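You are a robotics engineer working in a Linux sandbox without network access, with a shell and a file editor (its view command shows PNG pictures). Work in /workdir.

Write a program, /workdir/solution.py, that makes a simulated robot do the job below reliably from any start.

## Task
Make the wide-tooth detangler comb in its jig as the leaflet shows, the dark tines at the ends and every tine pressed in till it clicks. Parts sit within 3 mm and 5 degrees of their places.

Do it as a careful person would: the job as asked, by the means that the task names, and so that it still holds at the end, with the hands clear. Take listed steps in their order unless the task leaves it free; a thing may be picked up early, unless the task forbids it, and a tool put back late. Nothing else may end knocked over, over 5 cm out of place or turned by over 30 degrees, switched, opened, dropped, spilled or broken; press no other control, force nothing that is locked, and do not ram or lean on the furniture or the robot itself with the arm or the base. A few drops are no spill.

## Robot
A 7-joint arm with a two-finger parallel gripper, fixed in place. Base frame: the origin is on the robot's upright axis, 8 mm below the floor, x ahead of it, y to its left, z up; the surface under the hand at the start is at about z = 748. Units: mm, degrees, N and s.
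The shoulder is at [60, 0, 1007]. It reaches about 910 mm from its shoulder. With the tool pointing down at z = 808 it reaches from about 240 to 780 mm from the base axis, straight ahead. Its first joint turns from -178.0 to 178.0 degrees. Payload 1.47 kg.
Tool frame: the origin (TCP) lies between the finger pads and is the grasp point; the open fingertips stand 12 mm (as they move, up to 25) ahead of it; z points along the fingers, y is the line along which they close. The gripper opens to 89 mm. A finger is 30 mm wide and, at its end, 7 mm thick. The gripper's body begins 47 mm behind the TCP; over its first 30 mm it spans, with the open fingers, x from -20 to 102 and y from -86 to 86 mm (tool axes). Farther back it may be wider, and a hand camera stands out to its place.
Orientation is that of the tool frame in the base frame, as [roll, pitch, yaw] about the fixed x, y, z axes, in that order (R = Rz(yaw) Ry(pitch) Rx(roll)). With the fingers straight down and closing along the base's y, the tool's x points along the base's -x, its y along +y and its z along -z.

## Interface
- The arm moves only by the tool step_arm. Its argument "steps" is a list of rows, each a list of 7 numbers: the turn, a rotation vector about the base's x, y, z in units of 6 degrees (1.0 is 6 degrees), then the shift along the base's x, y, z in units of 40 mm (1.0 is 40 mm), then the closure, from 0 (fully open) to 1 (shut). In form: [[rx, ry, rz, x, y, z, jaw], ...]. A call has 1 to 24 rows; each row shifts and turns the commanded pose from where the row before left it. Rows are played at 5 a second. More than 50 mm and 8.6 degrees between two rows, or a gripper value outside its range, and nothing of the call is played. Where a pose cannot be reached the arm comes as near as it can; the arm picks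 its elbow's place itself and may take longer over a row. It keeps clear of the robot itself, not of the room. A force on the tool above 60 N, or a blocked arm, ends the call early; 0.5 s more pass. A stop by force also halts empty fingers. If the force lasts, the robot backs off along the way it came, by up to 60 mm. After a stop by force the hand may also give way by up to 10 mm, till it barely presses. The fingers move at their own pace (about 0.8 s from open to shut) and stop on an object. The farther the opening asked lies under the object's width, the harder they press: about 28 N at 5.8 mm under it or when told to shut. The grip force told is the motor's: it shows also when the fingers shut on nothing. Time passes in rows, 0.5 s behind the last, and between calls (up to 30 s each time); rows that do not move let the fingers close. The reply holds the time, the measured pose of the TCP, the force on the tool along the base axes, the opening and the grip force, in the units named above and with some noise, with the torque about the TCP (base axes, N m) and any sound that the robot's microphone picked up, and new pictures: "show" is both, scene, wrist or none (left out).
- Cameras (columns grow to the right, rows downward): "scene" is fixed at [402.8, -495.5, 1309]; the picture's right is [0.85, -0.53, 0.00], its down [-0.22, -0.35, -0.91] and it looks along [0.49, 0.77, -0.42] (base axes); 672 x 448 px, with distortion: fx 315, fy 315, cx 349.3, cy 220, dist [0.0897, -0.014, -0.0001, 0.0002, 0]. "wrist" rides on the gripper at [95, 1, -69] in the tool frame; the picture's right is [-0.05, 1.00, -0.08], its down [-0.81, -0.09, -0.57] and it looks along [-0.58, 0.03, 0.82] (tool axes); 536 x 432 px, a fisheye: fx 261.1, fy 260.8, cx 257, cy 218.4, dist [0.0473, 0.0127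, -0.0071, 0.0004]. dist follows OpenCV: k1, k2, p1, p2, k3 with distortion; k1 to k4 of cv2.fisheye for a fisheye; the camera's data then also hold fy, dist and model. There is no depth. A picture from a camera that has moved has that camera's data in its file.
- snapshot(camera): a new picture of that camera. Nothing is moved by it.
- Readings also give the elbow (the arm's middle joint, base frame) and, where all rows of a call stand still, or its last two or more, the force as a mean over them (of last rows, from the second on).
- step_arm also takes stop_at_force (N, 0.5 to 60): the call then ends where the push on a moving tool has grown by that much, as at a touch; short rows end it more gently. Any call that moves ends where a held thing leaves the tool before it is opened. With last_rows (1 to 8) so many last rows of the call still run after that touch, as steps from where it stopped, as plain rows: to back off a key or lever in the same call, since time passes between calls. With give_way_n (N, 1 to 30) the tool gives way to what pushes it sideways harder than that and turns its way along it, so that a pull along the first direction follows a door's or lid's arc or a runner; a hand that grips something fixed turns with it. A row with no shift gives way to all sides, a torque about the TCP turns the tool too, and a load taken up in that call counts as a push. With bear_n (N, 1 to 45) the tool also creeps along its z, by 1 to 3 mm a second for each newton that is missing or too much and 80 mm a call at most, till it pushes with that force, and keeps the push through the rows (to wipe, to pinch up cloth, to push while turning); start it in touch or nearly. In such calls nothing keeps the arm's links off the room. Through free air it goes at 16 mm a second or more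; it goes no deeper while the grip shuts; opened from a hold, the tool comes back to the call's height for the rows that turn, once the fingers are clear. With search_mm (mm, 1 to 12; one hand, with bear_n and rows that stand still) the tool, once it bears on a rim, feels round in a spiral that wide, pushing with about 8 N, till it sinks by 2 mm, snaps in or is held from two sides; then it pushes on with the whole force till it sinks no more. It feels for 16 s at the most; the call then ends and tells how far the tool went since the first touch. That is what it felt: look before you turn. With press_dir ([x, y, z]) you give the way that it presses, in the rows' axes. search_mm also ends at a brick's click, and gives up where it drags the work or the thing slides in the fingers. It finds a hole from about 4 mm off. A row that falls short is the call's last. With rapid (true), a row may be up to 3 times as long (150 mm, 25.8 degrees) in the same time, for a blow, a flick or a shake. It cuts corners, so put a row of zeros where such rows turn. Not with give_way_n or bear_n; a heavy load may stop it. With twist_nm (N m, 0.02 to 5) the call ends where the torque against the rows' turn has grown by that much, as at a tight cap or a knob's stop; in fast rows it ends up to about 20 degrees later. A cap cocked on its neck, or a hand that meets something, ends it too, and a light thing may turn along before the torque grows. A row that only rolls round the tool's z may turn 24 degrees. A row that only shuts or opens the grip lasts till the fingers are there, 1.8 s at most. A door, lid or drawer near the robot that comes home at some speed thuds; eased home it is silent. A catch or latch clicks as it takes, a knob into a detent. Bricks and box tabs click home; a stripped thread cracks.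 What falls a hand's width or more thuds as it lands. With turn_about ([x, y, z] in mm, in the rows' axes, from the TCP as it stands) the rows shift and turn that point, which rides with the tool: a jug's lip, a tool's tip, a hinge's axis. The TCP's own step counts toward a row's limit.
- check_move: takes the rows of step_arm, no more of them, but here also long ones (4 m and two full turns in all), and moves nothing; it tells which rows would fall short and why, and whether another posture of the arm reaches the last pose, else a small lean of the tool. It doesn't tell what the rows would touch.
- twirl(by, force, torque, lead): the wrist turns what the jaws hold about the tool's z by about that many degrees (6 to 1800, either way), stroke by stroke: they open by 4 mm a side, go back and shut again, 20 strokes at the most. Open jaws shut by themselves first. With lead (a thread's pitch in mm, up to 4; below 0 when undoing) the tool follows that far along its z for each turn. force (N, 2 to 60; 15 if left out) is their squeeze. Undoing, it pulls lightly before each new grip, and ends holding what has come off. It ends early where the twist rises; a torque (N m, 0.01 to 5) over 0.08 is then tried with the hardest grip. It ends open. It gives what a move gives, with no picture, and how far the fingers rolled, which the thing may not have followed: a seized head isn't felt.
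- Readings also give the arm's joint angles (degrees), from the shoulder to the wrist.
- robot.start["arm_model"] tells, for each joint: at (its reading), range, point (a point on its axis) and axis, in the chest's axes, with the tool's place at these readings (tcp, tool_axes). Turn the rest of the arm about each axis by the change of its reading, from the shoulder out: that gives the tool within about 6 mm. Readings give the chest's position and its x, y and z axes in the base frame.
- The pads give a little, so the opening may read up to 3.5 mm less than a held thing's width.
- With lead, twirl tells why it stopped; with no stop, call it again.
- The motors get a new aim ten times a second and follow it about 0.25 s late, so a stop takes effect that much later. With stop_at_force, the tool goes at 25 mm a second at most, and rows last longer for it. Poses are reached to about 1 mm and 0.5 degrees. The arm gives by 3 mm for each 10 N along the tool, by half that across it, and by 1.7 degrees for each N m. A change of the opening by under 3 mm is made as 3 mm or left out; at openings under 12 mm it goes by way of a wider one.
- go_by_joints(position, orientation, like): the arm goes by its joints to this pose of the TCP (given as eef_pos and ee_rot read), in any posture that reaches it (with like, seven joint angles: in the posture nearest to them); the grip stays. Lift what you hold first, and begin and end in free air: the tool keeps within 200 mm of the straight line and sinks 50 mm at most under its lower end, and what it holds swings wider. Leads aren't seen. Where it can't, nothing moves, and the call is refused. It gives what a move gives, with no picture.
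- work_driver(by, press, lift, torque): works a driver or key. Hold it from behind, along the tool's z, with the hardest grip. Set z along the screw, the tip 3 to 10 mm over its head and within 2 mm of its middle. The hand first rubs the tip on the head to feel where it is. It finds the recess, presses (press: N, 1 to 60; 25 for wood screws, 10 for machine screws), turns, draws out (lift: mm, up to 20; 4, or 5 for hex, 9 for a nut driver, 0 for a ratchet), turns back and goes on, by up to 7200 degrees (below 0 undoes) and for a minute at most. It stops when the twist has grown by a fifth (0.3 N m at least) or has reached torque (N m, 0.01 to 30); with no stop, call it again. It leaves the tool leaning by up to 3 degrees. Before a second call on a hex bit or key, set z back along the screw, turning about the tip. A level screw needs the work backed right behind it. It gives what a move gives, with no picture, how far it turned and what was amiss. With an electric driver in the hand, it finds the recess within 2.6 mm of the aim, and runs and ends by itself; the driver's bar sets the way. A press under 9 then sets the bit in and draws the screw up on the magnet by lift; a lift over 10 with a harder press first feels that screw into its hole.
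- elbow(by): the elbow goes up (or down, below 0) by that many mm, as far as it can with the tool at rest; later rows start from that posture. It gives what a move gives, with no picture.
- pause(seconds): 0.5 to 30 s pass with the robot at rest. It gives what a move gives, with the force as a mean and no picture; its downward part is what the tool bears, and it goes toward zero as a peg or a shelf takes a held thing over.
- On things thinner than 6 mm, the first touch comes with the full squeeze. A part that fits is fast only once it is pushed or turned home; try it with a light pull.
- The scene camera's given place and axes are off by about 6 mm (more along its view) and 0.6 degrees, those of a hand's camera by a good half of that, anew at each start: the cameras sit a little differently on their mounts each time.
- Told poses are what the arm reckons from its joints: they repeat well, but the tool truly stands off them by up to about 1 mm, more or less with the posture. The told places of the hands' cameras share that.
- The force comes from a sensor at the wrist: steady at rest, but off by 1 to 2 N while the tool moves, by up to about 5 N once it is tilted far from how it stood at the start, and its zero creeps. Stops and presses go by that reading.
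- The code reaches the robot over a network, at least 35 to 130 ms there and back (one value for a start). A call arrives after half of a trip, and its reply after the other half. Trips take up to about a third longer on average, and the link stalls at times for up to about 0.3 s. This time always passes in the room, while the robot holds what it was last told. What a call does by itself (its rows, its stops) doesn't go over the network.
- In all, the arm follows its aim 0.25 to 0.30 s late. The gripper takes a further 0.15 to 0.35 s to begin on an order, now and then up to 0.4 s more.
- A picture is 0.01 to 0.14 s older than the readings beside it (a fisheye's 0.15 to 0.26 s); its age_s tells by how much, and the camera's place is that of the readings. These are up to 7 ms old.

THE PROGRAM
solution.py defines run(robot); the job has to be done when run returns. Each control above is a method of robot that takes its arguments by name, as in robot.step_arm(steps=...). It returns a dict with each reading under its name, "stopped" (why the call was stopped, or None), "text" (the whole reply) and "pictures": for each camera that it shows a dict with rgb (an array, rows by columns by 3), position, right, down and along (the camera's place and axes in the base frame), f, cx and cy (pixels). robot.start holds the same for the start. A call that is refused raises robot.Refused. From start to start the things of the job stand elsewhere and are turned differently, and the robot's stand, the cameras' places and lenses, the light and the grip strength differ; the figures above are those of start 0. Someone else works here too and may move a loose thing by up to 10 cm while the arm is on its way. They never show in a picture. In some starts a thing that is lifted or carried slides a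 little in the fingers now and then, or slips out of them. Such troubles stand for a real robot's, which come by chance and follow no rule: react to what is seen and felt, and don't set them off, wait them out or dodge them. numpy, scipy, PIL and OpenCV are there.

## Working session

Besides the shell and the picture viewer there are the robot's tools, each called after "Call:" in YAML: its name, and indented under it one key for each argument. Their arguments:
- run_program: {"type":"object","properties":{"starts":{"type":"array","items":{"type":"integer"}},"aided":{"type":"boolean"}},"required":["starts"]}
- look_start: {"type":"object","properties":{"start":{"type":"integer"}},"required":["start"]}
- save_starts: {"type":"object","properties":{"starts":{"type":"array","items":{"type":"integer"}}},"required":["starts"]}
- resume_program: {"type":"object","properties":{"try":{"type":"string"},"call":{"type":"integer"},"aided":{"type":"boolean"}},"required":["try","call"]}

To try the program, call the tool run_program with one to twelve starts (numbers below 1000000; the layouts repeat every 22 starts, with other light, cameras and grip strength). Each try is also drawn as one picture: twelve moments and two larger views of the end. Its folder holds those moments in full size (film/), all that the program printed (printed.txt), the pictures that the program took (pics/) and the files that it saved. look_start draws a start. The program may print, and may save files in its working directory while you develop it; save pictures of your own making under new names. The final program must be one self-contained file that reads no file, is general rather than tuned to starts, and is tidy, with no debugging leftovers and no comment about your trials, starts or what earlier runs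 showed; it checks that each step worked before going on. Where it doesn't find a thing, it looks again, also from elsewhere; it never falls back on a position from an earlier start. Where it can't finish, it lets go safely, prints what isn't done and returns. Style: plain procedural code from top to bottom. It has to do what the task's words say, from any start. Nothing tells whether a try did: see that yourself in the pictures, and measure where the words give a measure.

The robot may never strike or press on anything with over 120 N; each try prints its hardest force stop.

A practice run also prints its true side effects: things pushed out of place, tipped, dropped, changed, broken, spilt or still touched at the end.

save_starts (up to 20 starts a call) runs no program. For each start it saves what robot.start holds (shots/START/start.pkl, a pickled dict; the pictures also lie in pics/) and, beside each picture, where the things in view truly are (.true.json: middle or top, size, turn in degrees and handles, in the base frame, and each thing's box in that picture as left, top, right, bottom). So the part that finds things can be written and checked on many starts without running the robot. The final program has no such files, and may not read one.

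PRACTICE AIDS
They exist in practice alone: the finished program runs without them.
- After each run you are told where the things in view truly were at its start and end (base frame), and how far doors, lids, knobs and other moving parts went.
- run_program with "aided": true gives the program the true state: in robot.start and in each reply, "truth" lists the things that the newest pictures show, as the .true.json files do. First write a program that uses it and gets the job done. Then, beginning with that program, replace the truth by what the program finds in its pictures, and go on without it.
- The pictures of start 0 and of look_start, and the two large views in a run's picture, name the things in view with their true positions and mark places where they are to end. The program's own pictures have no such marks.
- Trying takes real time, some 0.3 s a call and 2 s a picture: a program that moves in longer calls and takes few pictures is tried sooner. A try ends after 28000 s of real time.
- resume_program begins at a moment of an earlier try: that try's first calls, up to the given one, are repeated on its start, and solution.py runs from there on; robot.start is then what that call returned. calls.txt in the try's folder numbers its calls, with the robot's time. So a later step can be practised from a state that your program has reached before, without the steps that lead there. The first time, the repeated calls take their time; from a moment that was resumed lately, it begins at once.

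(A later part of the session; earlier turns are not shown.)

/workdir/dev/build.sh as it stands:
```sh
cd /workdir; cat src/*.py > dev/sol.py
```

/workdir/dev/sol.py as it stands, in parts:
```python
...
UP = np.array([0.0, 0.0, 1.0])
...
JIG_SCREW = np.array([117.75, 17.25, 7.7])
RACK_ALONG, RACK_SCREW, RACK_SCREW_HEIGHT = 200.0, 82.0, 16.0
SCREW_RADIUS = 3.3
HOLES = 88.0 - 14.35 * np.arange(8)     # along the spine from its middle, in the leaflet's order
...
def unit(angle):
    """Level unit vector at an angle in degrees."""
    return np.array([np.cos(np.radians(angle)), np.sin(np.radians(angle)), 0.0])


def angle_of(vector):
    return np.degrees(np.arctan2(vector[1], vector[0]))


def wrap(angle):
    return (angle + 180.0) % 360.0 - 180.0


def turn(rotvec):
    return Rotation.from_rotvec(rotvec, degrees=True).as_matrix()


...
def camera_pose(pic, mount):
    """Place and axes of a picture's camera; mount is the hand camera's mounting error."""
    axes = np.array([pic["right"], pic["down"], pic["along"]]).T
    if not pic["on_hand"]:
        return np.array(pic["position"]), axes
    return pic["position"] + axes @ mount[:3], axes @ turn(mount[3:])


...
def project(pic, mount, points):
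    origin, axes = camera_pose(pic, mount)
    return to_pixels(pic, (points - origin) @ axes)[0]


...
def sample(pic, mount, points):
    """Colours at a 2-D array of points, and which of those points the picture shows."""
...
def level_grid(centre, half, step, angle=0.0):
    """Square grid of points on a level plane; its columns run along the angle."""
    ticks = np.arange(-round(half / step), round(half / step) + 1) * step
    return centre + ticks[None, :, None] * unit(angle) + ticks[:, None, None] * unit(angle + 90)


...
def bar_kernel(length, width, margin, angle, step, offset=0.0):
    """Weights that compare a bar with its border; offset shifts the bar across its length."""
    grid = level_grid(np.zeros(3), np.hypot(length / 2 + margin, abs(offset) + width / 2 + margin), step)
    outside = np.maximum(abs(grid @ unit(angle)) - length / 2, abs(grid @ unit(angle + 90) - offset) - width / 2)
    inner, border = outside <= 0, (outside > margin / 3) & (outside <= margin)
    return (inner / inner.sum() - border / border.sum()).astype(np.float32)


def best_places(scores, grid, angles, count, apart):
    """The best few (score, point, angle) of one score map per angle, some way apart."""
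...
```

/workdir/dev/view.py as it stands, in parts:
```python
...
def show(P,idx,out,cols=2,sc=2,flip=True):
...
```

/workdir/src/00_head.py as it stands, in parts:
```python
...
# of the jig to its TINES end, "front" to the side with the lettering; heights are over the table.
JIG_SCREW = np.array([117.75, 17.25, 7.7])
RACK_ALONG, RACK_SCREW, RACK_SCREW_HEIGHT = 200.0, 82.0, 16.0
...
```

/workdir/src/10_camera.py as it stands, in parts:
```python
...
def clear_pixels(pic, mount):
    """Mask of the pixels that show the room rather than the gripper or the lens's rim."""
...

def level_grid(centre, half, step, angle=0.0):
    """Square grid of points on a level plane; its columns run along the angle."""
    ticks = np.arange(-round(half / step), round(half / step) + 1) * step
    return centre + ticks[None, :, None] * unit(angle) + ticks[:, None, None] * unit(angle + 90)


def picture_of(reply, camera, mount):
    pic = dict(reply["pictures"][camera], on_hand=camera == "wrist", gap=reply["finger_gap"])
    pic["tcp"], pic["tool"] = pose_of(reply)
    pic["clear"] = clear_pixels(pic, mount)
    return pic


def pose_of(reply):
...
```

Call:
run_program:
  starts: [0,1,2,3,4,5,6,7,8,9,10,11]
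  aided: true

```text
start 0: the program ran to its end; ended at 45 s after 22 calls; force stops 0; side effects: none; picture: runs/009_start0/film.png
truly, at the start (base frame, mm): comb spine middle [504.0, 275.0, 759.0], turned 59.0 degrees; end tine middle [621.0, 418.0, 784.0], turned -90.0 degrees; comb tine middle [541.0, 418.0, 782.0], turned -90.0 degrees; comb tine middle [581.0, 418.0, 782.0], turned -90.0 degrees; comb tine middle [661.0, 418.0, 782.0], turned -90.0 degrees; comb tine middle [539.0, 18.0, 782.0], turned -90.0 degrees; comb tine middle [620.0, 18.0, 782.0], turned -90.0 degrees; comb tine middle [580.0, 18.0, 782.0], turned -90.0 degrees; end tine middle [660.0, 18.0, 784.0], turned -90.0 degrees
truly, at the end (base frame, mm): comb spine middle [504.0, 275.0, 759.0], turned 59.0 degrees; end tine middle [621.0, 418.0, 784.0], turned -90.0 degrees; comb tine middle [541.0, 418.0, 782.0], turned -90.0 degrees; comb tine middle [581.0, 418.0, 782.0], turned -90.0 degrees; comb tine middle [661.0, 418.0, 782.0], turned -90.0 degrees; comb tine middle [539.0, 18.0, 782.0], turned -90.0 degrees; comb tine middle [620.0, 18.0, 782.0], turned -90.0 degrees; comb tine middle [580.0, 18.0, 782.0], turned -90.0 degrees; end tine middle [660.0, 18.0, 784.0], turned -90.0 degrees; comb leaflet middle [837.0, 176.0, 875.0], turned -89.0 degrees; lavender roller bottle middle [655.0, -65.0, 777.0], turned -141.0 degrees; jojoba roller bottle middle [457.0, -96.0, 777.0], turned -27.0 degrees; rosemary roller bottle middle [535.0, -107.0, 777.0], turned -147.0 degrees

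start 1: the program ran to its end; ended at 41 s after 22 calls; force stops 0; side effects: none; picture: runs/009_start1/film.png
truly, at the start (base frame, mm): comb spine middle [574.0, -6.0, 748.0], turned -164.0 degrees; end tine middle [767.0, 31.0, 776.0], turned -8.0 degrees; comb tine middle [371.0, 85.0, 774.0], turned -8.0 degrees; comb tine middle [773.0, 75.0, 774.0], turned -8.0 degrees; comb tine middle [389.0, 219.0, 774.0], turned -8.0 degrees; comb tine middle [377.0, 130.0, 774.0], turned -8.0 degrees; comb tine middle [779.0, 120.0, 774.0], turned -8.0 degrees; comb tine middle [785.0, 164.0, 774.0], turned -8.0 degrees; end tine middle [383.0, 174.0, 776.0], turned -8.0 degrees; dial middle [386.0, -420.0, 893.0], turned to 0.0 degrees (shut 0.0, open 355.0); kitchen timer middle [386.0, -420.0, 863.0], turned -32.0 degrees; stirring rod middle [258.0, -415.0, 917.0], turned 13.0 degrees; utensil pot middle [239.0, -420.0, 880.0], turned 13.0 degrees
truly, at the end (base frame, mm): comb spine middle [574.0, -6.0, 748.0], turned -164.0 degrees; end tine middle [767.0, 31.0, 776.0], turned -8.0 degrees; comb tine middle [371.0, 85.0, 774.0], turned -8.0 degrees; comb tine middle [773.0, 75.0, 774.0], turned -8.0 degrees; comb tine middle [389.0, 219.0, 774.0], turned -8.0 degrees; comb tine middle [377.0, 130.0, 774.0], turned -8.0 degrees; comb tine middle [779.0, 120.0, 774.0], turned -8.0 degrees; comb tine middle [785.0, 164.0, 774.0], turned -8.0 degrees; end tine middle [383.0, 174.0, 776.0], turned -8.0 degrees; jojoba roller bottle middle [858.0, -11.0, 768.0], turned -22.0 degrees; comb leaflet middle [565.0, 350.0, 863.0], turned -14.0 degrees; lavender roller bottle middle [866.0, 145.0, 768.0], turned -15.0 degrees; rosemary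 roller bottle middle [930.0, 40.0, 768.0], turned -29.0 degrees
truly, parts that move: dial turns from 0 (shut) to 355 (open) degrees: 0 at the start, 0 to 0 on the way, 0 at the end
[-11.7, -14.2, 0.3, 111.6, 0.0, 82.9, 90.1] 4.3

start 2: the program ran to its end; ended at 41 s after 22 calls; force stops 0; side effects: none; picture: runs/009_start2/film.png
truly, at the start (base frame, mm): comb spine middle [550.0, 148.0, 760.0], turned 69.0 degrees; end tine middle [737.0, 366.0, 786.0], turned -95.0 degrees; comb tine middle [611.0, 378.0, 784.0], turned -95.0 degrees; comb tine middle [653.0, 374.0, 784.0], turned -95.0 degrees; comb tine middle [695.0, 370.0, 784.0], turned -95.0 degrees; comb tine middle [574.0, -21.0, 784.0], turned -95.0 degrees; comb tine middle [659.0, -28.0, 784.0], turned -95.0 degrees; comb tine middle [701.0, -32.0, 784.0], turned -95.0 degrees; end tine middle [617.0, -25.0, 786.0], turned -95.0 degrees; dial middle [85.0, 390.0, 906.0], turned to 0.0 degrees (shut 0.0, open 355.0); kitchen timer middle [85.0, 390.0, 875.0], turned -60.0 degrees; utensil pot middle [14.0, 475.0, 899.0], turned -135.0 degrees; lab beaker middle [-108.0, 348.0, 906.0], turned -157.0 degrees
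truly, at the end (base frame, mm): comb spine middle [550.0, 148.0, 760.0], turned 69.0 degrees; end tine middle [737.0, 366.0, 786.0], turned -95.0 degrees; comb tine middle [611.0, 378.0, 784.0], turned -95.0 degrees; comb tine middle [653.0, 374.0, 784.0], turned -95.0 degrees; comb tine middle [695.0, 370.0, 784.0], turned -95.0 degrees; comb tine middle [574.0, -21.0, 784.0], turned -95.0 degrees; comb tine middle [659.0, -28.0, 784.0], turned -95.0 degrees; comb tine middle [701.0, -32.0, 784.0], turned -95.0 degrees; end tine middle [617.0, -25.0, 786.0], turned -95.0 degrees; comb leaflet middle [894.0, 118.0, 877.0], turned -101.0 degrees; rosemary roller bottle middle [562.0, -162.0, 779.0], turned -127.0 degrees; jojoba roller bottle middle [509.0, -163.0, 779.0], turned -95.0 degrees
truly, parts that move: dial turns from 0 (shut) to 355 (open) degrees: 0 at the start, 0 to 0 on the way, 0 at the end

start 3: the program ran to its end; ended at 38 s after 21 calls; force stops 0; side effects: none; picture: runs/009_start3/film.png
truly, at the start (base frame, mm): comb spine middle [281.0, -524.0, 757.0], turned 8.0 degrees; end tine middle [498.0, -562.0, 783.0], turned -174.0 degrees; comb tine middle [490.0, -481.0, 781.0], turned -174.0 degrees; comb tine middle [494.0, -522.0, 781.0], turned -174.0 degrees; comb tine middle [96.0, -563.0, 781.0], turned -174.0 degrees; comb tine middle [92.0, -522.0, 781.0], turned -174.0 degrees; comb tine middle [100.0, -603.0, 781.0], turned -174.0 degrees; comb tine middle [105.0, -643.0, 781.0], turned -174.0 degrees; end tine middle [502.0, -602.0, 783.0], turned -174.0 degrees; jojoba roller bottle middle [-84.0, -483.0, 777.0], turned -123.0 degrees; rosemary roller bottle middle [-33.0, -576.0, 777.0],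 turned 132.0 degrees; lavender roller bottle middle [54.0, -594.0, 777.0], turned -158.0 degrees; green roller ball middle [-194.0, -512.0, 763.0], turned -174.0 degrees; rosehip roller bottle middle [-91.0, -696.0, 777.0], turned -123.0 degrees; yellow roller ball middle [-238.0, -517.0, 763.0], turned -174.0 degrees
truly, at the end (base frame, mm): comb spine middle [281.0, -524.0, 757.0], turned 8.0 degrees; end tine middle [498.0, -562.0, 783.0], turned -174.0 degrees; comb tine middle [490.0, -481.0, 781.0], turned -174.0 degrees; comb tine middle [494.0, -522.0, 781.0], turned -174.0 degrees; comb tine middle [96.0, -563.0, 781.0], turned -174.0 degrees; comb tine middle [92.0, -522.0, 781.0], turned -174.0 degrees; comb tine middle [100.0, -603.0, 781.0], turned -174.0 degrees; comb tine middle [105.0, -643.0, 781.0], turned -174.0 degrees; end tine middle [502.0, -602.0, 783.0], turned -174.0 degrees; lavender roller bottle middle [54.0, -594.0, 777.0], turned -158.0 degrees; comb leaflet middle [409.0, -783.0, 877.0], turned 177.0 degrees; rosemary roller bottle middle [-33.0, -576.0, 777.0], turned 132.0 degrees; rosehip roller bottle middle [-91.0, -696.0, 777.0], turned -123.0 degrees

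start 4: the program ran to its end; ended at 39 s after 22 calls; force stops 0; side effects: none; picture: runs/009_start4/film.png
truly, at the start (base frame, mm): comb spine middle [773.0, -104.0, 757.0], turned 124.0 degrees; end tine middle [397.0, -400.0, 782.0], turned -138.0 degrees; comb tine middle [695.0, -132.0, 780.0], turned -138.0 degrees; comb tine middle [748.0, -191.0, 780.0], turned -138.0 degrees; comb tine middle [775.0, -221.0, 780.0], turned -138.0 degrees; comb tine middle [424.0, -429.0, 780.0], turned -138.0 degrees; comb tine middle [451.0, -459.0, 780.0], turned -138.0 degrees; comb tine middle [478.0, -489.0, 780.0], turned -138.0 degrees; end tine middle [721.0, -162.0, 782.0], turned -138.0 degrees; stirring rod middle [358.0, 303.0, 936.0], turned -107.0 degrees; dial middle [247.0, 256.0, 904.0], turned to 0.0 degrees (shut 0.0, open 355.0); utensil pot middle [364.0, 323.0, 895.0], turned -107.0 degrees; kitchen timer middle [247.0, 256.0, 873.0], turned -130.0 degrees
truly, at the end (base frame, mm): comb spine middle [773.0, -104.0, 757.0], turned 124.0 degrees; end tine middle [397.0, -400.0, 782.0], turned -138.0 degrees; comb tine middle [695.0, -132.0, 780.0], turned -138.0 degrees; comb tine middle [748.0, -191.0, 780.0], turned -138.0 degrees; comb tine middle [775.0, -221.0, 780.0], turned -138.0 degrees; comb tine middle [424.0, -429.0, 780.0], turned -138.0 degrees; comb tine middle [451.0, -459.0, 780.0], turned -138.0 degrees; comb tine middle [478.0, -489.0, 780.0], turned -138.0 degrees; end tine middle [721.0, -162.0, 782.0], turned -138.0 degrees
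truly, parts that move: dial turns from 0 (shut) to 355 (open) degrees: 0 at the start, 0 to 0 on the way, 0 at the end
[0.3, -14.5, 0.2, 111.9, -0.1, 82.5, 89.8] 5.7

start 5: the program ran to its end; ended at 44 s after 22 calls; force stops 0; side effects: none; picture: runs/009_start5/film.png
truly, at the start (base frame, mm): comb spine middle [548.0, 119.0, 747.0], turned -85.0 degrees; end tine middle [677.0, 304.0, 774.0], turned -101.0 degrees; comb tine middle [718.0, 296.0, 772.0], turned -101.0 degrees; comb tine middle [680.0, -104.0, 772.0], turned -101.0 degrees; comb tine middle [759.0, 288.0, 772.0], turned -101.0 degrees; comb tine middle [558.0, -80.0, 772.0], turned -101.0 degrees; comb tine middle [599.0, -88.0, 772.0], turned -101.0 degrees; comb tine middle [639.0, -96.0, 772.0], turned -101.0 degrees; end tine middle [637.0, 312.0, 774.0], turned -101.0 degrees; dial middle [50.0, 331.0, 894.0], turned to 0.0 degrees (shut 0.0, open 355.0); kitchen timer middle [50.0, 331.0, 863.0], turned -71.0 degrees; stirring rod middle [53.0, 479.0, 924.0], turned -123.0 degrees; utensil pot middle [64.0, 497.0, 884.0], turned -123.0 degrees
truly, at the end (base frame, mm): comb spine middle [548.0, 119.0, 747.0], turned -85.0 degrees; end tine middle [677.0, 304.0, 774.0], turned -101.0 degrees; comb tine middle [718.0, 296.0, 772.0], turned -101.0 degrees; comb tine middle [680.0, -104.0, 772.0], turned -101.0 degrees; comb tine middle [759.0, 288.0, 772.0], turned -101.0 degrees; comb tine middle [558.0, -80.0, 772.0], turned -101.0 degrees; comb tine middle [599.0, -88.0, 772.0], turned -101.0 degrees; comb tine middle [639.0, -96.0, 772.0], turned -101.0 degrees; end tine middle [637.0, 312.0, 774.0], turned -101.0 degrees; jojoba roller bottle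 middle [485.0, -165.0, 770.0], turned -44.0 degrees; comb leaflet middle [851.0, -58.0, 862.0], turned -93.0 degrees; lavender roller bottle middle [630.0, -199.0, 770.0], turned -86.0 degrees; rosehip roller bottle middle [640.0, -255.0, 770.0], turned -86.0 degrees
truly, parts that move: dial turns from 0 (shut) to 355 (open) degrees: 0 at the start, 0 to 0 on the way, 0 at the end

start 6: the program ran to its end; ended at 43 s after 22 calls; force stops 0; side effects: none; picture: runs/009_start6/film.png
truly, at the start (base frame, mm): comb spine middle [448.0, 184.0, 745.0], turned 133.0 degrees; end tine middle [642.0, 475.0, 772.0], turned -88.0 degrees; comb tine middle [517.0, 471.0, 770.0], turned -88.0 degrees; comb tine middle [559.0, 472.0, 770.0], turned -88.0 degrees; comb tine middle [600.0, 473.0, 770.0], turned -88.0 degrees; comb tine middle [530.0, 71.0, 770.0], turned -88.0 degrees; comb tine middle [614.0, 74.0, 770.0], turned -88.0 degrees; comb tine middle [656.0, 75.0, 770.0], turned -88.0 degrees; end tine middle [572.0, 72.0, 772.0], turned -88.0 degrees; stirring rod middle [-64.0, 432.0, 924.0], turned -60.0 degrees; utensil pot middle [-75.0, 451.0, 883.0], turned -60.0 degrees; dial middle [-85.0, 351.0, 892.0], turned to 0.0 degrees (shut 0.0, open 355.0); kitchen timer middle [-85.0, 351.0, 861.0], turned -114.0 degrees; lab beaker middle [-208.0, 396.0, 891.0], turned -112.0 degrees; china bowl middle [-240.0, 590.0, 865.0], turned -88.0 degrees
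truly, at the end (base frame, mm): comb spine middle [448.0, 184.0, 745.0], turned 133.0 degrees; end tine middle [642.0, 475.0, 772.0], turned -88.0 degrees; comb tine middle [517.0, 471.0, 770.0], turned -88.0 degrees; comb tine middle [559.0, 472.0, 770.0], turned -88.0 degrees; comb tine middle [600.0, 473.0, 770.0], turned -88.0 degrees; comb tine middle [530.0, 71.0, 770.0], turned -88.0 degrees; comb tine middle [614.0, 74.0, 770.0], turned -88.0 degrees; comb tine middle [656.0, 75.0, 770.0], turned -88.0 degrees; end tine middle [572.0, 72.0, 772.0], turned -88.0 degrees; jojoba roller bottle middle [458.0, -68.0, 767.0], turned -101.0 degrees; lavender roller bottle middle [619.0, -17.0, 767.0], turned -66.0 degrees; comb leaflet middle [844.0, 267.0, 876.0], turned -88.0 degrees; rosehip roller bottle middle [676.0, -131.0, 767.0], turned -37.0 degrees
truly, parts that move: dial turns from 0 (shut) to 355 (open) degrees: 0 at the start, 0 to 0 on the way, 0 at the end

start 7: the program ran to its end; ended at 43 s after 22 calls; force stops 0; side effects: none; picture: runs/009_start7/film.png
truly, at the start (base frame, mm): comb spine middle [676.0, 196.0, 743.0], turned -91.0 degrees; end tine middle [552.0, 27.0, 768.0], turned -86.0 degrees; comb tine middle [526.0, 426.0, 766.0], turned -86.0 degrees; comb tine middle [566.0, 428.0, 766.0], turned -86.0 degrees; comb tine middle [646.0, 434.0, 766.0], turned -86.0 degrees; comb tine middle [606.0, 431.0, 766.0], turned -86.0 degrees; comb tine middle [592.0, 29.0, 766.0], turned -86.0 degrees; comb tine middle [672.0, 34.0, 766.0], turned -86.0 degrees; end tine middle [632.0, 32.0, 768.0], turned -86.0 degrees; stirring rod middle [3.0, 396.0, 920.0], turned -131.0 degrees; utensil pot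 middle [16.0, 411.0, 880.0], turned -131.0 degrees
truly, at the end (base frame, mm): comb spine middle [676.0, 196.0, 743.0], turned -91.0 degrees; end tine middle [552.0, 27.0, 768.0], turned -86.0 degrees; comb tine middle [526.0, 426.0, 766.0], turned -86.0 degrees; comb tine middle [566.0, 428.0, 766.0], turned -86.0 degrees; comb tine middle [646.0, 434.0, 766.0], turned -86.0 degrees; comb tine middle [606.0, 431.0, 766.0], turned -86.0 degrees; comb tine middle [592.0, 29.0, 766.0], turned -86.0 degrees; comb tine middle [672.0, 34.0, 766.0], turned -86.0 degrees; end tine middle [632.0, 32.0, 768.0], turned -86.0 degrees; comb leaflet middle [825.0, 258.0, 863.0], turned -82.0 degrees; lavender roller bottle middle [607.0, -81.0, 765.0], turned -82.0 degrees; jojoba roller bottle middle [484.0, -58.0, 765.0], turned -53.0 degrees; rosehip roller bottle middle [657.0, -178.0, 765.0], turned -120.0 degrees; rosemary roller bottle middle [583.0, -180.0, 765.0], turned -67.0 degrees

start 8: the program ran to its end; ended at 36 s after 21 calls; force stops 0; side effects: none; picture: runs/009_start8/film.png
truly, at the start (base frame, mm): comb spine middle [40.0, -465.0, 751.0], turned -67.0 degrees; end tine middle [532.0, -473.0, 777.0], turned -166.0 degrees; comb tine middle [522.0, -434.0, 775.0], turned -166.0 degrees; comb tine middle [542.0, -512.0, 775.0], turned -166.0 degrees; comb tine middle [552.0, -552.0, 775.0], turned -166.0 degrees; comb tine middle [135.0, -533.0, 775.0], turned -166.0 degrees; comb tine middle [155.0, -612.0, 775.0], turned -166.0 degrees; comb tine middle [165.0, -651.0, 775.0], turned -166.0 degrees; end tine middle [145.0, -572.0, 777.0], turned -166.0 degrees; stirring rod middle [421.0, 76.0, 928.0], turned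 -149.0 degrees; utensil pot middle [439.0, 86.0, 888.0], turned -149.0 degrees
truly, at the end (base frame, mm): comb spine middle [40.0, -465.0, 751.0], turned -67.0 degrees; end tine middle [532.0, -473.0, 777.0], turned -166.0 degrees; comb tine middle [522.0, -434.0, 775.0], turned -166.0 degrees; comb tine middle [542.0, -512.0, 775.0], turned -166.0 degrees; comb tine middle [552.0, -552.0, 775.0], turned -166.0 degrees; comb tine middle [135.0, -533.0, 775.0], turned -166.0 degrees; comb tine middle [155.0, -612.0, 775.0], turned -166.0 degrees; comb tine middle [165.0, -651.0, 775.0], turned -166.0 degrees; end tine middle [145.0, -572.0, 777.0], turned -166.0 degrees; jojoba roller bottle middle [4.0, -565.0, 775.0], turned -125.0 degrees; lavender roller bottle middle [47.0, -660.0, 775.0], turned 135.0 degrees; rosemary roller bottle middle [-91.0, -608.0, 775.0], turned -131.0 degrees; green roller ball middle [-142.0, -563.0, 759.0], turned -166.0 degrees; rosehip roller bottle middle [-31.0, -720.0, 775.0], turned 149.0 degrees; yellow roller ball middle [-190.0, -576.0, 759.0], turned -166.0 degrees; comb leaflet middle [314.0, -787.0, 867.0], turned -171.0 degrees

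start 9: the program ran to its end; ended at 41 s after 22 calls; force stops 0; side effects: none; picture: runs/009_start9/film.png
truly, at the start (base frame, mm): comb spine middle [469.0, -153.0, 761.0], turned -56.0 degrees; end tine middle [835.0, -152.0, 787.0], turned -135.0 degrees; comb tine middle [748.0, -64.0, 785.0], turned -135.0 degrees; comb tine middle [777.0, -94.0, 785.0], turned -135.0 degrees; comb tine middle [806.0, -123.0, 785.0], turned -135.0 degrees; comb tine middle [464.0, -346.0, 785.0], turned -135.0 degrees; comb tine middle [493.0, -375.0, 785.0], turned -135.0 degrees; comb tine middle [551.0, -434.0, 785.0], turned -135.0 degrees; end tine middle [522.0, -405.0, 787.0], turned -135.0 degrees; dial middle [345.0, 261.0, 908.0], turned to 0.0 degrees (shut 0.0, open 355.0); kitchen timer middle [345.0, 261.0, 877.0], turned -111.0 degrees; stirring rod middle [380.0, 387.0, 942.0], turned -134.0 degrees; utensil pot middle [395.0, 403.0, 900.0], turned -134.0 degrees
truly, at the end (base frame, mm): comb spine middle [469.0, -153.0, 761.0], turned -56.0 degrees; end tine middle [835.0, -152.0, 787.0], turned -135.0 degrees; comb tine middle [748.0, -64.0, 785.0], turned -135.0 degrees; comb tine middle [777.0, -94.0, 785.0], turned -135.0 degrees; comb tine middle [806.0, -123.0, 785.0], turned -135.0 degrees; comb tine middle [464.0, -346.0, 785.0], turned -135.0 degrees; comb tine middle [493.0, -375.0, 785.0], turned -135.0 degrees; comb tine middle [551.0, -434.0, 785.0], turned -135.0 degrees; end tine middle [522.0, -405.0, 787.0], turned -135.0 degrees; jojoba roller bottle middle [359.0, -348.0, 784.0], turned -167.0 degrees; rosemary roller bottle middle [400.0, -463.0, 784.0], turned 177.0 degrees; lavender roller bottle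 middle [473.0, -520.0, 784.0], turned -114.0 degrees; comb leaflet middle [809.0, -411.0, 890.0], turned -133.0 degrees; dial middle [345.0, 261.0, 908.0], turned to 0.0 degrees (shut 0.0, open 355.0); kitchen timer middle [345.0, 261.0, 877.0], turned -111.0 degrees; rosehip roller bottle middle [366.0, -534.0, 784.0], turned -122.0 degrees
truly, parts that move: dial turns from 0 (shut) to 355 (open) degrees: 0 at the start, 0 to 0 on the way, 0 at the end
[9.5, -14.5, -0.9, 111.9, -0.3, 82.7, 90.2] 7.5

start 10: the program ran to its end; ended at 41 s after 22 calls; force stops 0; side effects: none; picture: runs/009_start10/film.png
truly, at the start (base frame, mm): comb spine middle [592.0, 177.0, 760.0], turned 101.0 degrees; end tine middle [633.0, -127.0, 787.0], turned -105.0 degrees; comb tine middle [651.0, 282.0, 785.0], turned -105.0 degrees; comb tine middle [693.0, 271.0, 785.0], turned -105.0 degrees; comb tine middle [777.0, 248.0, 785.0], turned -105.0 degrees; comb tine middle [549.0, -105.0, 785.0], turned -105.0 degrees; comb tine middle [591.0, -116.0, 785.0], turned -105.0 degrees; comb tine middle [735.0, 259.0, 785.0], turned -105.0 degrees; end tine middle [675.0, -138.0, 787.0], turned -105.0 degrees; stirring rod middle [168.0, 421.0, 941.0], turned -50.0 degrees; utensil pot middle [154.0, 438.0, 898.0], turned -50.0 degrees; dial middle [78.0, 337.0, 906.0], turned to 0.0 degrees (shut 0.0, open 355.0)
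truly, at the end (base frame, mm): comb spine middle [592.0, 177.0, 760.0], turned 101.0 degrees; end tine middle [633.0, -127.0, 787.0], turned -105.0 degrees; comb tine middle [651.0, 282.0, 785.0], turned -105.0 degrees; comb tine middle [693.0, 271.0, 785.0], turned -105.0 degrees; comb tine middle [777.0, 248.0, 785.0], turned -105.0 degrees; comb tine middle [549.0, -105.0, 785.0], turned -105.0 degrees; comb tine middle [591.0, -116.0, 785.0], turned -105.0 degrees; comb tine middle [735.0, 259.0, 785.0], turned -105.0 degrees; end tine middle [675.0, -138.0, 787.0], turned -105.0 degrees; comb leaflet middle [924.0, 56.0, 889.0], turned -101.0 degrees; jojoba roller bottle middle [464.0, -192.0, 779.0], turned -118.0 degrees
truly, parts that move: dial turns from 0 (shut) to 355 (open) degrees: 0 at the start, 0 to 0 on the way, 0 at the end

start 11: the program ran to its end; ended at 36 s after 21 calls; force stops 0; side effects: none; picture: runs/009_start11/film.png
truly, at the start (base frame, mm): comb spine middle [711.0, 181.0, 751.0], turned 84.0 degrees; end tine middle [637.0, 399.0, 779.0], turned -91.0 degrees; comb tine middle [547.0, 401.0, 777.0], turned -91.0 degrees; comb tine middle [592.0, 400.0, 777.0], turned -91.0 degrees; comb tine middle [682.0, 398.0, 777.0], turned -91.0 degrees; comb tine middle [538.0, 1.0, 777.0], turned -91.0 degrees; comb tine middle [628.0, -1.0, 777.0], turned -91.0 degrees; comb tine middle [583.0, 0.0, 777.0], turned -91.0 degrees; end tine middle [673.0, -2.0, 779.0], turned -91.0 degrees; rosemary roller bottle middle [492.0, -212.0, 770.0], turned -65.0 degrees; green roller ball middle [499.0, -281.0, 756.0], turned -91.0 degrees; jojoba roller bottle middle [557.0, -164.0, 770.0], turned -72.0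 degrees; yellow roller ball middle [498.0, -325.0, 756.0], turned -91.0 degrees; rosehip roller bottle middle [622.0, -208.0, 770.0], turned -63.0 degrees; lavender roller bottle middle [609.0, -56.0, 770.0], turned -136.0 degrees
truly, at the end (base frame, mm): comb spine middle [711.0, 181.0, 751.0], turned 84.0 degrees; end tine middle [637.0, 399.0, 779.0], turned -91.0 degrees; comb tine middle [547.0, 401.0, 777.0], turned -91.0 degrees; comb tine middle [592.0, 400.0, 777.0], turned -91.0 degrees; comb tine middle [682.0, 398.0, 777.0], turned -91.0 degrees; comb tine middle [538.0, 1.0, 777.0], turned -91.0 degrees; comb tine middle [628.0, -1.0, 777.0], turned -91.0 degrees; comb tine middle [583.0, 0.0, 777.0], turned -91.0 degrees; end tine middle [673.0, -2.0, 779.0], turned -91.0 degrees; comb leaflet middle [873.0, 175.0, 864.0], turned -90.0 degrees; lavender roller bottle middle [609.0, -56.0, 770.0], turned -136.0 degrees; jojoba roller bottle middle [557.0, -164.0, 770.0], turned -72.0 degrees; rosehip roller bottle middle [622.0, -208.0, 770.0], turned -63.0 degrees
```

```bash
cd /workdir; cat > src/22_marks.py <<'E'
def disc_scores(pic, mount, grid, radius, bright):
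    """How well a bright disc (a screw) or a dark one (a hole) fits at each point of a level grid."""
    step = np.linalg.norm(grid[0, 1] - grid[0, 0])
    colours, shown = sample(pic, mount, grid)
    if bright:
        slot = cv2.getStructuringElement(cv2.MORPH_ELLIPSE, (2 * round(1 / step) + 1,) * 2)
        image = cv2.morphologyEx(100 * np.log(colours.mean(-1) + 15), cv2.MORPH_CLOSE, slot)
    else:
        image = -colours[..., 0]
    image = image.astype(float)
    distance = np.linalg.norm(level_grid(np.zeros(3), radius + 2, step), axis=-1)
    window = (distance <= radius + 2) / np.sum(distance <= radius + 2)
    shape = np.clip(radius - distance, -0.6, 0.6)
    shape -= np.sum(shape * window)
    shape /= np.sqrt(np.sum(shape**2 * window))
    spread = cv2.filter2D(image**2, -1, window) - cv2.filter2D(image, -1, window)**2
    scores = cv2.filter2D(image, -1, shape * window) / np.sqrt(np.maximum(spread, 0) + 40)
    return scores * (cv2.filter2D(shown.astype(float), -1, window) > 0.99)


def measure_disc(pic, mount, point, radius, bright, within):
    """Middle of the disc that lies within so many mm of the point, on its level; None if there is none."""
    ray = point - pic["position"]
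    if -ray[2] < 0.5 * np.linalg.norm(ray):
        return None
    grid = level_grid(point, within + radius + 2.5, 0.25)
    scores = disc_scores(pic, mount, grid, radius, bright)
    distance = np.linalg.norm(grid - point, axis=-1)
    scores[distance > within + 0.5] = 0
    cell = np.unravel_index(scores.argmax(), scores.shape)
    if scores[cell] < 0.62 or distance[cell] > within:
        return None
    weights = np.maximum(scores - scores[cell] + 0.08, 0) * (np.linalg.norm(grid - grid[cell], axis=-1) < 2)
    return np.tensordot(weights, grid) / weights.sum()


def all_discs(pic, mount, centre, half, radius, bright):
    """Middles of everything like such a disc on the level of the centre."""
    grid = level_grid(centre, half, 0.8)
    scores = disc_scores(pic, mount, grid, radius, bright)
    return grid[(scores > 0.5) & (scores == cv2.dilate(scores, np.ones((7, 7))))]


def on_level(pic, mount, points, height):
    """The points moved along their lines of sight to another height."""
    origin = camera_pose(pic, mount)[0]
    return origin + (points - origin) * ((height - origin[2]) / (points[..., 2] - origin[2]))[..., None]


def at(fixture, along, front, height):
    """A point given along the jig, toward its front and over the table."""
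    x, y, table, angle, _ = fixture
    return np.array([x, y, table + height]) + along * unit(angle) + front * unit(angle + 90)


def screw_places(fixture):
    size = fixture[4]
    signs = [(a, b) for a in (-1, 1) for b in (-1, 1)]
    jig = [at(fixture, *(JIG_SCREW * [a, b, 1] * size)) for a, b in signs]
    racks = [at(fixture, a * RACK_ALONG, b * RACK_SCREW * size, RACK_SCREW_HEIGHT * size) for a, b in signs]
    return np.array(jig + racks)


def match_screws(pic, mount, middle, angle):
    """The fixture (x, y, table, angle, size) whose screws the picture shows near a guess; None if none."""
    spots = all_discs(pic, mount, middle + 10 * UP, 280, SCREW_RADIUS, True)
    expected = screw_places([*middle, angle, 1.04])
    best, best_score = None, 4.3
    for table in np.arange(-36, 37, 3.0) + middle[2]:
        low, high = (on_level(pic, mount, spots, table + 1.04 * h) for h in (JIG_SCREW[2], RACK_SCREW_HEIGHT))
        near = [low[np.linalg.norm((low - screw)[:, :2], axis=1) < 55] for screw in expected[:4]]
        for side, starts, ends in ((-1, near[0], near[2]), (1, near[1], near[3])):
            for start, end in ((a, b) for a in starts for b in ends):
                size, direction = np.linalg.norm(end - start) / (2 * JIG_SCREW[0]), angle_of(end - start)
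                if not 0.88 < size < 1.22 or abs(wrap(direction - angle)) > 7:
                    continue
                centre = (start + end) / 2 - side * JIG_SCREW[1] * size * unit(direction + 90)
                fixture = np.array([centre[0], centre[1], table, direction, size])
                gaps = [np.linalg.norm(((low if k < 4 else high) - screw)[:, :2], axis=1).min()
                        for k, screw in enumerate(screw_places(fixture))]
                score = np.exp(-np.square(gaps) / 18).sum()
                if score > best_score:
                    best, best_score = fixture, score
    return best


def fit_fixture(pics, mount, fixture):
    """Refines the fixture and the camera's mounting error together from the screws in all pictures.

    Also returns how far, in pixels, each screw seen lies from the result.
    """
    first = np.concatenate([np.zeros(6), fixture])
    leeway = np.array([3, 3, 3, 0.5, 0.5, 0.5, 30, 30, 10, 10, 0.2])
    values = np.concatenate([mount, fixture])
    for within in (5.0, 2.0):
        sights = []
        for pic in pics:
            for k, screw in enumerate(screw_places(values[6:])):
                spot = measure_disc(pic, values[:6], screw, SCREW_RADIUS * values[10], True, within)
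                if spot is not None:
                    sights.append((pic, k, project(pic, values[:6], spot)))

        def misfit(trial):
            screws = screw_places(trial[6:])
            errors = [project(pic, trial[:6], screws[k]) - pixel for pic, k, pixel in sights]
            return np.concatenate([0.3 * (trial - first) / leeway, *errors])

        result = least_squares(misfit, values, loss="soft_l1", f_scale=0.5, x_scale=leeway)
        values = result.x
    return values[:6], values[6:], np.linalg.norm(result.fun[11:].reshape(-1, 2), axis=1)


E
sh dev/build.sh; cat > dev/t_fit.py <<'E'
from sol import *
import pickle,json,os,time
np.set_printoptions(precision=2,suppress=True,linewidth=200)
out={}
for s in range(12):
    c,a,pics=pickle.load(open(f'runs/009_start{s}/pics.pkl','rb'));m=np.zeros(6);t=time.time()
    f0=f=match_screws(pics[0],m,c,a)
    if f is None: print(s,'NONE');continue
    for n in (1,2,4,8): m,f,e=fit_fixture(pics[:n],m,f)
    T={tuple(t['centre']):t for p in pics for t in p['truth'] if 'tine' in t['name']};tc=np.mean(list(T),0)
    sp=[t for p in pics for t in p['truth'] if t['name']=='comb spine'][-1]
    X=screw_places(f);d=unit(sp['yaw']);X=np.vstack([X,[np.r_[sp['centre'][:2],f[2]+21*f[4]]-d*h*f[4] for h in HOLES]])
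    obs=[(p,j,project(p,m,q)) for p in pics for j,x in enumerate(X) for q in [measure_disc(p,m,x,3.35*f[4],j<8,3)] if q is not None]
    r=least_squares(lambda z:np.concatenate([project(p,z[:6],z[6:].reshape(-1,3)[j])-uv for p,j,uv in obs]),np.r_[m,X.ravel()],loss='soft_l1',f_scale=.5)
    Y=(r.x[6:].reshape(-1,3)-f[:3])@turn(UP*f[3]);Y-=[*Y[:4,:2].mean(0),Y[:4,2].mean()-7.7*f[4]];S=sp['size'][0]/201
    print(s,len(e),e.mean().round(2),'m',m,'d',f[:3]-[*tc[:2],sp['foot_top_z'][0]],'s %.3f %.3f'%(f[4],S),'jig',abs(Y[:4,:2]).mean(0)/S,'rack',abs(Y[4:8]).mean(0)/[1,S,S],Y[4:8,:2].mean(0),'hole %.2f %.2f'%(np.linalg.norm(Y[8]-Y[15])/7/S,Y[8:,2].mean()/S),len(obs),r.fun.std().round(2),r.x[:3]-m[:3])
    out[s]=(m,f)
pickle.dump(out,open('tmp/fits.pkl','wb'))
E
python3 dev/t_fit.py
```

```text
0 43 0.29 m [ 2.1   0.17  1.35 -0.65 -0.   -0.21] d [ 0.15  0.67 -1.77] s 1.000 1.000 jig [117.68  17.25] rack [200.16  82.24  15.51] [-0.15  0.17] hole 14.32 21.17 112 0.15 [ 0.04  0.13 -0.28]
1 48 0.37 m [-0.21  1.31  1.99 -0.06 -0.04 -0.03] d [-0.04  0.03 -0.11] s 1.119 1.119 jig [117.49  17.29] rack [199.66  82.17  15.51] [-0.02 -0.02] hole 14.32 20.87 114 0.17 [-0.16 -0.44  0.51]
2 42 0.3 m [ 3.14 -0.84 -4.39  0.09  0.53 -0.16] d [ 0.38  0.28 -1.66] s 1.056 1.055 jig [117.84  17.3 ] rack [199.69  81.96  16.19] [ 0.03 -0.  ] hole 14.37 21.52 100 0.19 [ 0.04 -0.12  0.37]
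3 42 0.26 m [-3.5  -0.15 -4.78  0.12  0.19  0.3 ] d [-0.03 -0.5  -0.74] s 1.006 1.005 jig [117.67  17.26] rack [199.79  82.1   15.7 ] [-0.03 -0.02] hole 14.34 21.22 98 0.13 [-0.01  0.19 -0.23]
4 40 0.3 m [-0.42 -1.42 -3.32 -0.49  0.17  0.39] d [ 0.14 -0.9  -1.24] s 0.996 0.995 jig [117.86  17.26] rack [200.39  82.51  15.57] [-0.64  0.27] hole 14.34 21.42 90 0.22 [ 0.18  0.56 -0.54]
5 44 0.29 m [ 0.3  -1.79  2.56 -0.39  0.37  0.12] d [ 0.77  1.07 -1.64] s 1.037 1.035 jig [117.74  17.27] rack [199.8   82.31  15.64] [-0.2  0.1] hole 14.35 20.96 115 0.2 [-0.08  0.59 -0.69]
6 41 0.25 m [ 1.44  2.29 -0.74 -0.07  0.32 -0.26] d [-0.22  0.52 -1.78] s 1.043 1.045 jig [117.48  17.22] rack [199.89  81.94  15.74] [-0.16 -0.01] hole 14.29 21.23 99 0.14 [0.14 0.17 0.02]
7 39 0.34 m [ 0.4  -0.15  5.58 -0.08  0.18 -0.04] d [-0.58 -0.   -0.77] s 0.995 0.995 jig [117.49  17.28] rack [200.19  82.2   15.22] [-0.6   0.08] hole 14.31 21.20 102 0.22 [-0.19  0.48 -0.39]
8 46 0.26 m [ 2.93 -1.06 -3.08 -0.12 -0.07  0.05] d [ 0.37 -0.72 -1.84] s 1.007 1.005 jig [117.88  17.28] rack [199.87  82.25  15.76] [-0.2   0.01] hole 14.36 21.31 80 0.17 [-0.08  0.5  -0.47]
9 42 0.27 m [-0.96 -1.05  4.66  0.21 -0.09  0.03] d [ 0.18  0.45 -0.9 ] s 1.032 1.030 jig [118.05  17.32] rack [200.31  82.4   15.65] [-0.13  0.08] hole 14.37 21.67 86 0.19 [-0.19 -0.16 -0.  ]
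10 42 0.27 m [ 0.19 -0.97  1.59  0.04  0.27  0.1 ] d [ 0.14 -0.29 -1.25] s 1.084 1.085 jig [117.55  17.26] rack [199.66  81.92  15.86] [-0.03  0.03] hole 14.29 21.25 116 0.15 [-0.17  0.35 -0.21]
11 44 0.24 m [ 3.33 -1.03  0.17  0.04 -0.17 -0.39] d [-0.19  0.46 -1.42] s 1.122 1.119 jig [117.79  17.3 ] rack [199.86  82.21  15.77] [-0.03  0.04] hole 14.35 21.11 110 0.16 [-0.33  0.14  0.38]
```

```bash
cd /workdir; python3 - <<'E'
s=open('src/00_head.py').read()
i=s.index('JIG_SCREW =')
s=s[:i]+'''JIG_SCREW = np.array([117.7, 17.27, 6.6])
RACK_ALONG, RACK_SCREW, RACK_SCREW_HEIGHT = 200.0, 82.2, 14.55
SCREW_RADIUS = 3.3
JIG_FLOOR = 6.7
RACK_TOP = 14.35
RACK_SLOTS = (-60.0, -20.0, 20.0, 60.0)
HOLES = 88.0 - 14.34 * np.arange(8)     # along the spine from its middle, in the leaflet's order
HOLE_KINDS = ["dark"] + ["light"] * 6 + ["dark"]
HOLE_RADIUS = 3.4
SPINE_LENGTH, SPINE_WIDTH, SPINE_HEIGHT = 201.0, 15.2, 20.1
TINE_LENGTH = {"light": 57.4, "dark": 61.3}
TINE_WIDTH = {"light": 8.7, "dark": 10.3}
PEG_LENGTH, PEG_RADIUS = 8.6, 2.6


'''
open('src/00_head.py','w').write(s)
s=open('src/10_camera.py').read()
s=s.replace('''    pic["clear"] = clear_pixels(pic, mount)
''','''    pic["clear"] = clear_pixels(pic, mount)
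    rows, columns = pic["clear"].shape
    pic["ground"] = np.median(pic["rgb"][rows // 10:rows // 2, columns // 5:-columns // 5], axis=(0, 1))
''')
s=s.replace('''def level_grid(''','''def tints(pic, mount, points):
    """Like sample, but as logarithms of the colours' ratios to that of the table."""
    colours, shown = sample(pic, mount, points)
    return np.log((colours / pic["ground"] + 0.04) / 1.04), shown


def level_grid(''')
open('src/10_camera.py','w').write(s)
E
cat > src/24_parts.py <<'E'
def facing_lettering(pics, mount, fixture):
    """The fixture, turned if need be so that HANDLE and TINES lie on its front side."""
    lettering = [(along, front) for along in (*range(-85, -48, 3), *range(28, 53, 3)) for front in (18.5, 20, 21.5)]
    brightness = []
    for sign in (1, -1):
        points = np.array([[at(fixture, *np.array([sign * a, sign * b, JIG_FLOOR]) * fixture[4]) for a, b in lettering]])
        views = [tints(pic, mount, points) for pic in pics]
        brightness.append(np.concatenate([tint[shown] for tint, shown in views]).mean())
    return fixture + [0, 0, 0, 0 if brightness[0] > brightness[1] else 180, 0]


def standing_kind(pics, mount, size, foot):
    """Which tine stands on this foot point: "light", "dark" or None."""
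    points = (foot + UP * size * np.arange(18.0, 48.0, 3.0)[:, None])[None]
    views = [tints(pic, mount, points) for pic in pics]
    seen = np.concatenate([tint[shown] for tint, shown in views])
    if len(seen) < 5 or np.median(seen[:, 0] - seen[:, 2]) < 0.1:
        return None
    return "light" if np.median(seen[:, 1]) > -0.95 else "dark"


def standing_things(pics, mount, fixture):
    """Top points of whatever coloured stands about on the table, such as the bottles."""
    grid = level_grid(at(fixture, 0, 60, 38), 480, 5.0)
    coloured, seen = 0, 0
    for pic in pics:
        tint, shown = tints(pic, mount, grid)
        coloured = coloured + (shown & (np.ptp(tint, axis=-1) > 0.3))
        seen = seen + shown
    return grid[(seen >= 2) & (coloured > 0.8 * seen)] + 25 * UP


def wood_map(pic, mount, points):
    tint, shown = tints(pic, mount, points)
    return (np.clip((tint[..., 0] - tint[..., 1] - 0.1) / 0.1, 0, 1) * shown).astype(np.float32)


def guess_spines(pic, mount, fixture):
    """Places (middle, angle) of wooden bars as long as the spine."""
    step, size = 3.0, fixture[4]
    grid = level_grid(at(fixture, 0, 80, 14 * size), 570, step)
    wood = cv2.GaussianBlur(wood_map(pic, mount, grid), (0, 0), 0.7)
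    angles = np.arange(0.0, 180.0, 4.0)
    scores = [cv2.filter2D(wood, -1, bar_kernel(SPINE_LENGTH * size, 16, 27, angle, step)) for angle in angles]
    return [(middle, angle) for score, middle, angle in best_places(scores, grid, angles, 2, 120) if score > 0.35]


def spine_axis(spine):
    """Unit vector from handle to tip of a spine (x, y, z of the middle of its top, angle, slope)."""
    return unit(spine[3]) * np.cos(np.radians(spine[4])) + UP * np.sin(np.radians(spine[4]))


def hole_places(spine, size):
    return spine[:3] + HOLES[:, None] * size * spine_axis(spine)


def match_holes(pic, mount, size, middle, angle):
    """The spine whose eight holes the picture shows near a guess of its top; None if they don't all show."""
    spots = all_discs(pic, mount, middle, 150, HOLE_RADIUS * size, False)
    spots = spots[abs((spots - middle) @ unit(angle + 90)) < 25]
    best, best_error = None, 1.6
    for first in spots:
        for last in spots:
            ratio = np.linalg.norm(first - last) / ((HOLES[0] - HOLES[-1]) * size)
            if not 0.88 < ratio < 1.3:
                continue
            error = np.linalg.norm(np.linspace(first, last, 8)[:, None] - spots, axis=-1).min(1).max()
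            handle = last + (last - first) * np.linspace(0.25, 0.6, 10)[None, :, None]
            if error < best_error and wood_map(pic, mount, handle).mean() > 0.6:
                origin = camera_pose(pic, mount)[0]
                direction = angle_of(first - last)
                centre = origin + (first - origin) / ratio - HOLES[0] * size * unit(direction)
                best, best_error = np.array([*centre, direction, 0.0]), error
    return best


def fit_spine(pics, mount, size, spine, leeway, holes=range(8), within=2.5):
    """Refines a spine from its open holes, each value within about its leeway; also how many holes were seen."""
    sights = []
    for pic in pics:
        for k in holes:
            spot = measure_disc(pic, mount, hole_places(spine, size)[k], HOLE_RADIUS * size, False, within)
            if spot is not None:
                sights.append((pic, k, project(pic, mount, spot)))

    def misfit(change):
        places = hole_places(spine + change * leeway, size)
        return np.concatenate([0.2 * change, *[project(pic, mount, places[k]) - pixel for pic, k, pixel in sights]])

    return spine + least_squares(misfit, np.zeros(5), loss="soft_l1", f_scale=0.5).x * leeway, len(sights)


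E
sh dev/build.sh; cat > dev/t_parts.py <<'E'
from sol import *
import pickle,json,os,time
np.set_printoptions(precision=2,suppress=True,linewidth=200)
for s in range(12):
    c,a,pics=pickle.load(open(f'runs/009_start{s}/pics.pkl','rb'));m=np.zeros(6);t0=time.time()
    for p in pics: p['ground']=np.median(p['rgb'][43:216,107:-107],axis=(0,1))
    f=match_screws(pics[0],m,c,a)
    for n in (1,2,4,8): m,f,e=fit_fixture(pics[:n],m,f)
    f2=facing_lettering(pics,m,f+[0,0,0,180*(s%2),0]); S=f[4]
    T={tuple(t['centre']):t for p in pics for t in p['truth']}
    ok=0;st={'e':[],'c':[]}
    feet=[at(f,al*200,fr*S,5.75*S) for al in (-1,1) for fr in RACK_SLOTS]
    for foot in feet:
        k=standing_kind(pics[:8],m,S,foot); t=min(T.values(),key=lambda t:np.linalg.norm((t['centre']-foot)[:2])); ok+= k=={'e':'dark','c':'light'}[t['name'][0]]
        seen=np.concatenate([a[b] for a,b in [tints(p,m,(foot + UP * S * np.arange(18.0, 48.0, 3.0)[:, None])[None]) for p in pics]]); st[t['name'][0]].append([np.median(seen[:,0]-seen[:,2]),np.median(seen[:,1]),np.median(seen[:,0]-seen[:,1])])
    ob=standing_things(pics[:8],m,f); ob=ob[np.linalg.norm((ob[:,None]-feet)[...,:2],axis=-1).min(1)>12]
    B=np.array([t['centre'] for t in T.values() if 'bottle' in t['name']]); D=np.linalg.norm((ob[:,None]-B)[...,:2],axis=-1)
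    sp=[t for p in pics for t in p['truth'] if t['name']=='comb spine'][-1]
    g0=guess_spines(pics[0],m,f); g=guess_spines(pics[8],m,f); h=match_holes(pics[8],m,S,g[0][0]+6*UP,g[0][1]); h2,n=fit_spine(pics[8:],m,S,h,np.array([5,5,5,5,3]))
    tr=np.r_[sp['centre'][:2],f[2]+20.1*S,wrap(sp['yaw']+180),0]
    print(s,wrap(f2[3]-f[3]).round(),ok,np.mean(st['e'],0),np.mean(st['c'],0),'bottles',D.min(0).round(),'ghost',(D.min(1)>30).sum(),len(g0),len(g),n,h2-tr,round(time.time()-t0,1))
E
python3 dev/t_parts.py
```

```text
0 0.0 8 [ 0.3  -1.46  0.22] [ 0.42 -0.25  0.16] bottles [1. 1. 1. 7.] ghost 36 2 1 8 [ 0.47  0.42  0.31  0.25 -0.6 ] 1.7
1 0.0 8 [ 0.34 -1.54  0.26] [ 0.49 -0.32  0.17] bottles [9. 2. 0. 2.] ghost 38 2 2 8 [ 0.8   0.24 -0.35 -0.05 -0.37] 1.7
2 0.0 8 [ 0.32 -1.59  0.27] [ 0.47 -0.34  0.19] bottles [  5. 135.   3.  69.] ghost 39 2 2 8 [-0.32 -0.45  0.42  0.13 -0.08] 1.7
3 0.0 8 [ 0.3  -1.67  0.21] [ 0.43 -0.37  0.16] bottles [  7.   2.   0. 120.] ghost 49 2 2 8 [-0.59 -1.19  0.26 -0.04 -0.4 ] 1.7
4 0.0 8 [ 0.39 -1.53  0.27] [ 0.51 -0.22  0.17] bottles [ 3. 34. 60. 71.] ghost 132 1 2 8 [ 0.41 -1.73  0.41  0.5  -0.24] 1.6
5 0.0 8 [ 0.34 -1.58  0.22] [ 0.43 -0.34  0.14] bottles [  2.  12.  68. 109.] ghost 33 2 2 8 [ 0.3   0.61  0.61  0.28 -0.16] 1.6
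6 0.0 8 [ 0.31 -1.67  0.23] [ 0.43 -0.45  0.15] bottles [ 3.  2. 87. 45.] ghost 80 2 2 8 [ 0.56  0.1   0.37 -0.36 -0.34] 1.6
7 0.0 8 [ 0.29 -1.52  0.24] [ 0.41 -0.31  0.15] bottles [  1.  47. 138. 152.] ghost 58 2 1 8 [-0.44  1.01 -0.7  -0.03  0.32] 1.6
8 0.0 8 [ 0.34 -1.5   0.27] [ 0.47 -0.28  0.18] bottles [ 2.  0. 94. 59.] ghost 37 2 2 8 [-0.54 -0.43  0.92 -0.32 -0.57] 1.6
9 0.0 8 [ 0.32 -1.58  0.26] [ 0.48 -0.35  0.17] bottles [ 2.  3. 49. 73.] ghost 24 2 2 8 [-0.53  0.49 -0.25  0.04 -0.04] 1.8
10 0.0 8 [ 0.33 -1.5   0.23] [ 0.43 -0.36  0.15] bottles [  2.  27. 106. 112.] ghost 9 2 2 8 [ 0.57 -0.7   0.42  0.6  -0.46] 1.8
11 0.0 8 [ 0.44 -1.58  0.27] [ 0.55 -0.35  0.16] bottles [ 3. 25. 88. 60.] ghost 83 2 2 8 [ 0.02 -0.21 -0.22 -0.23 -1.11] 1.8
```

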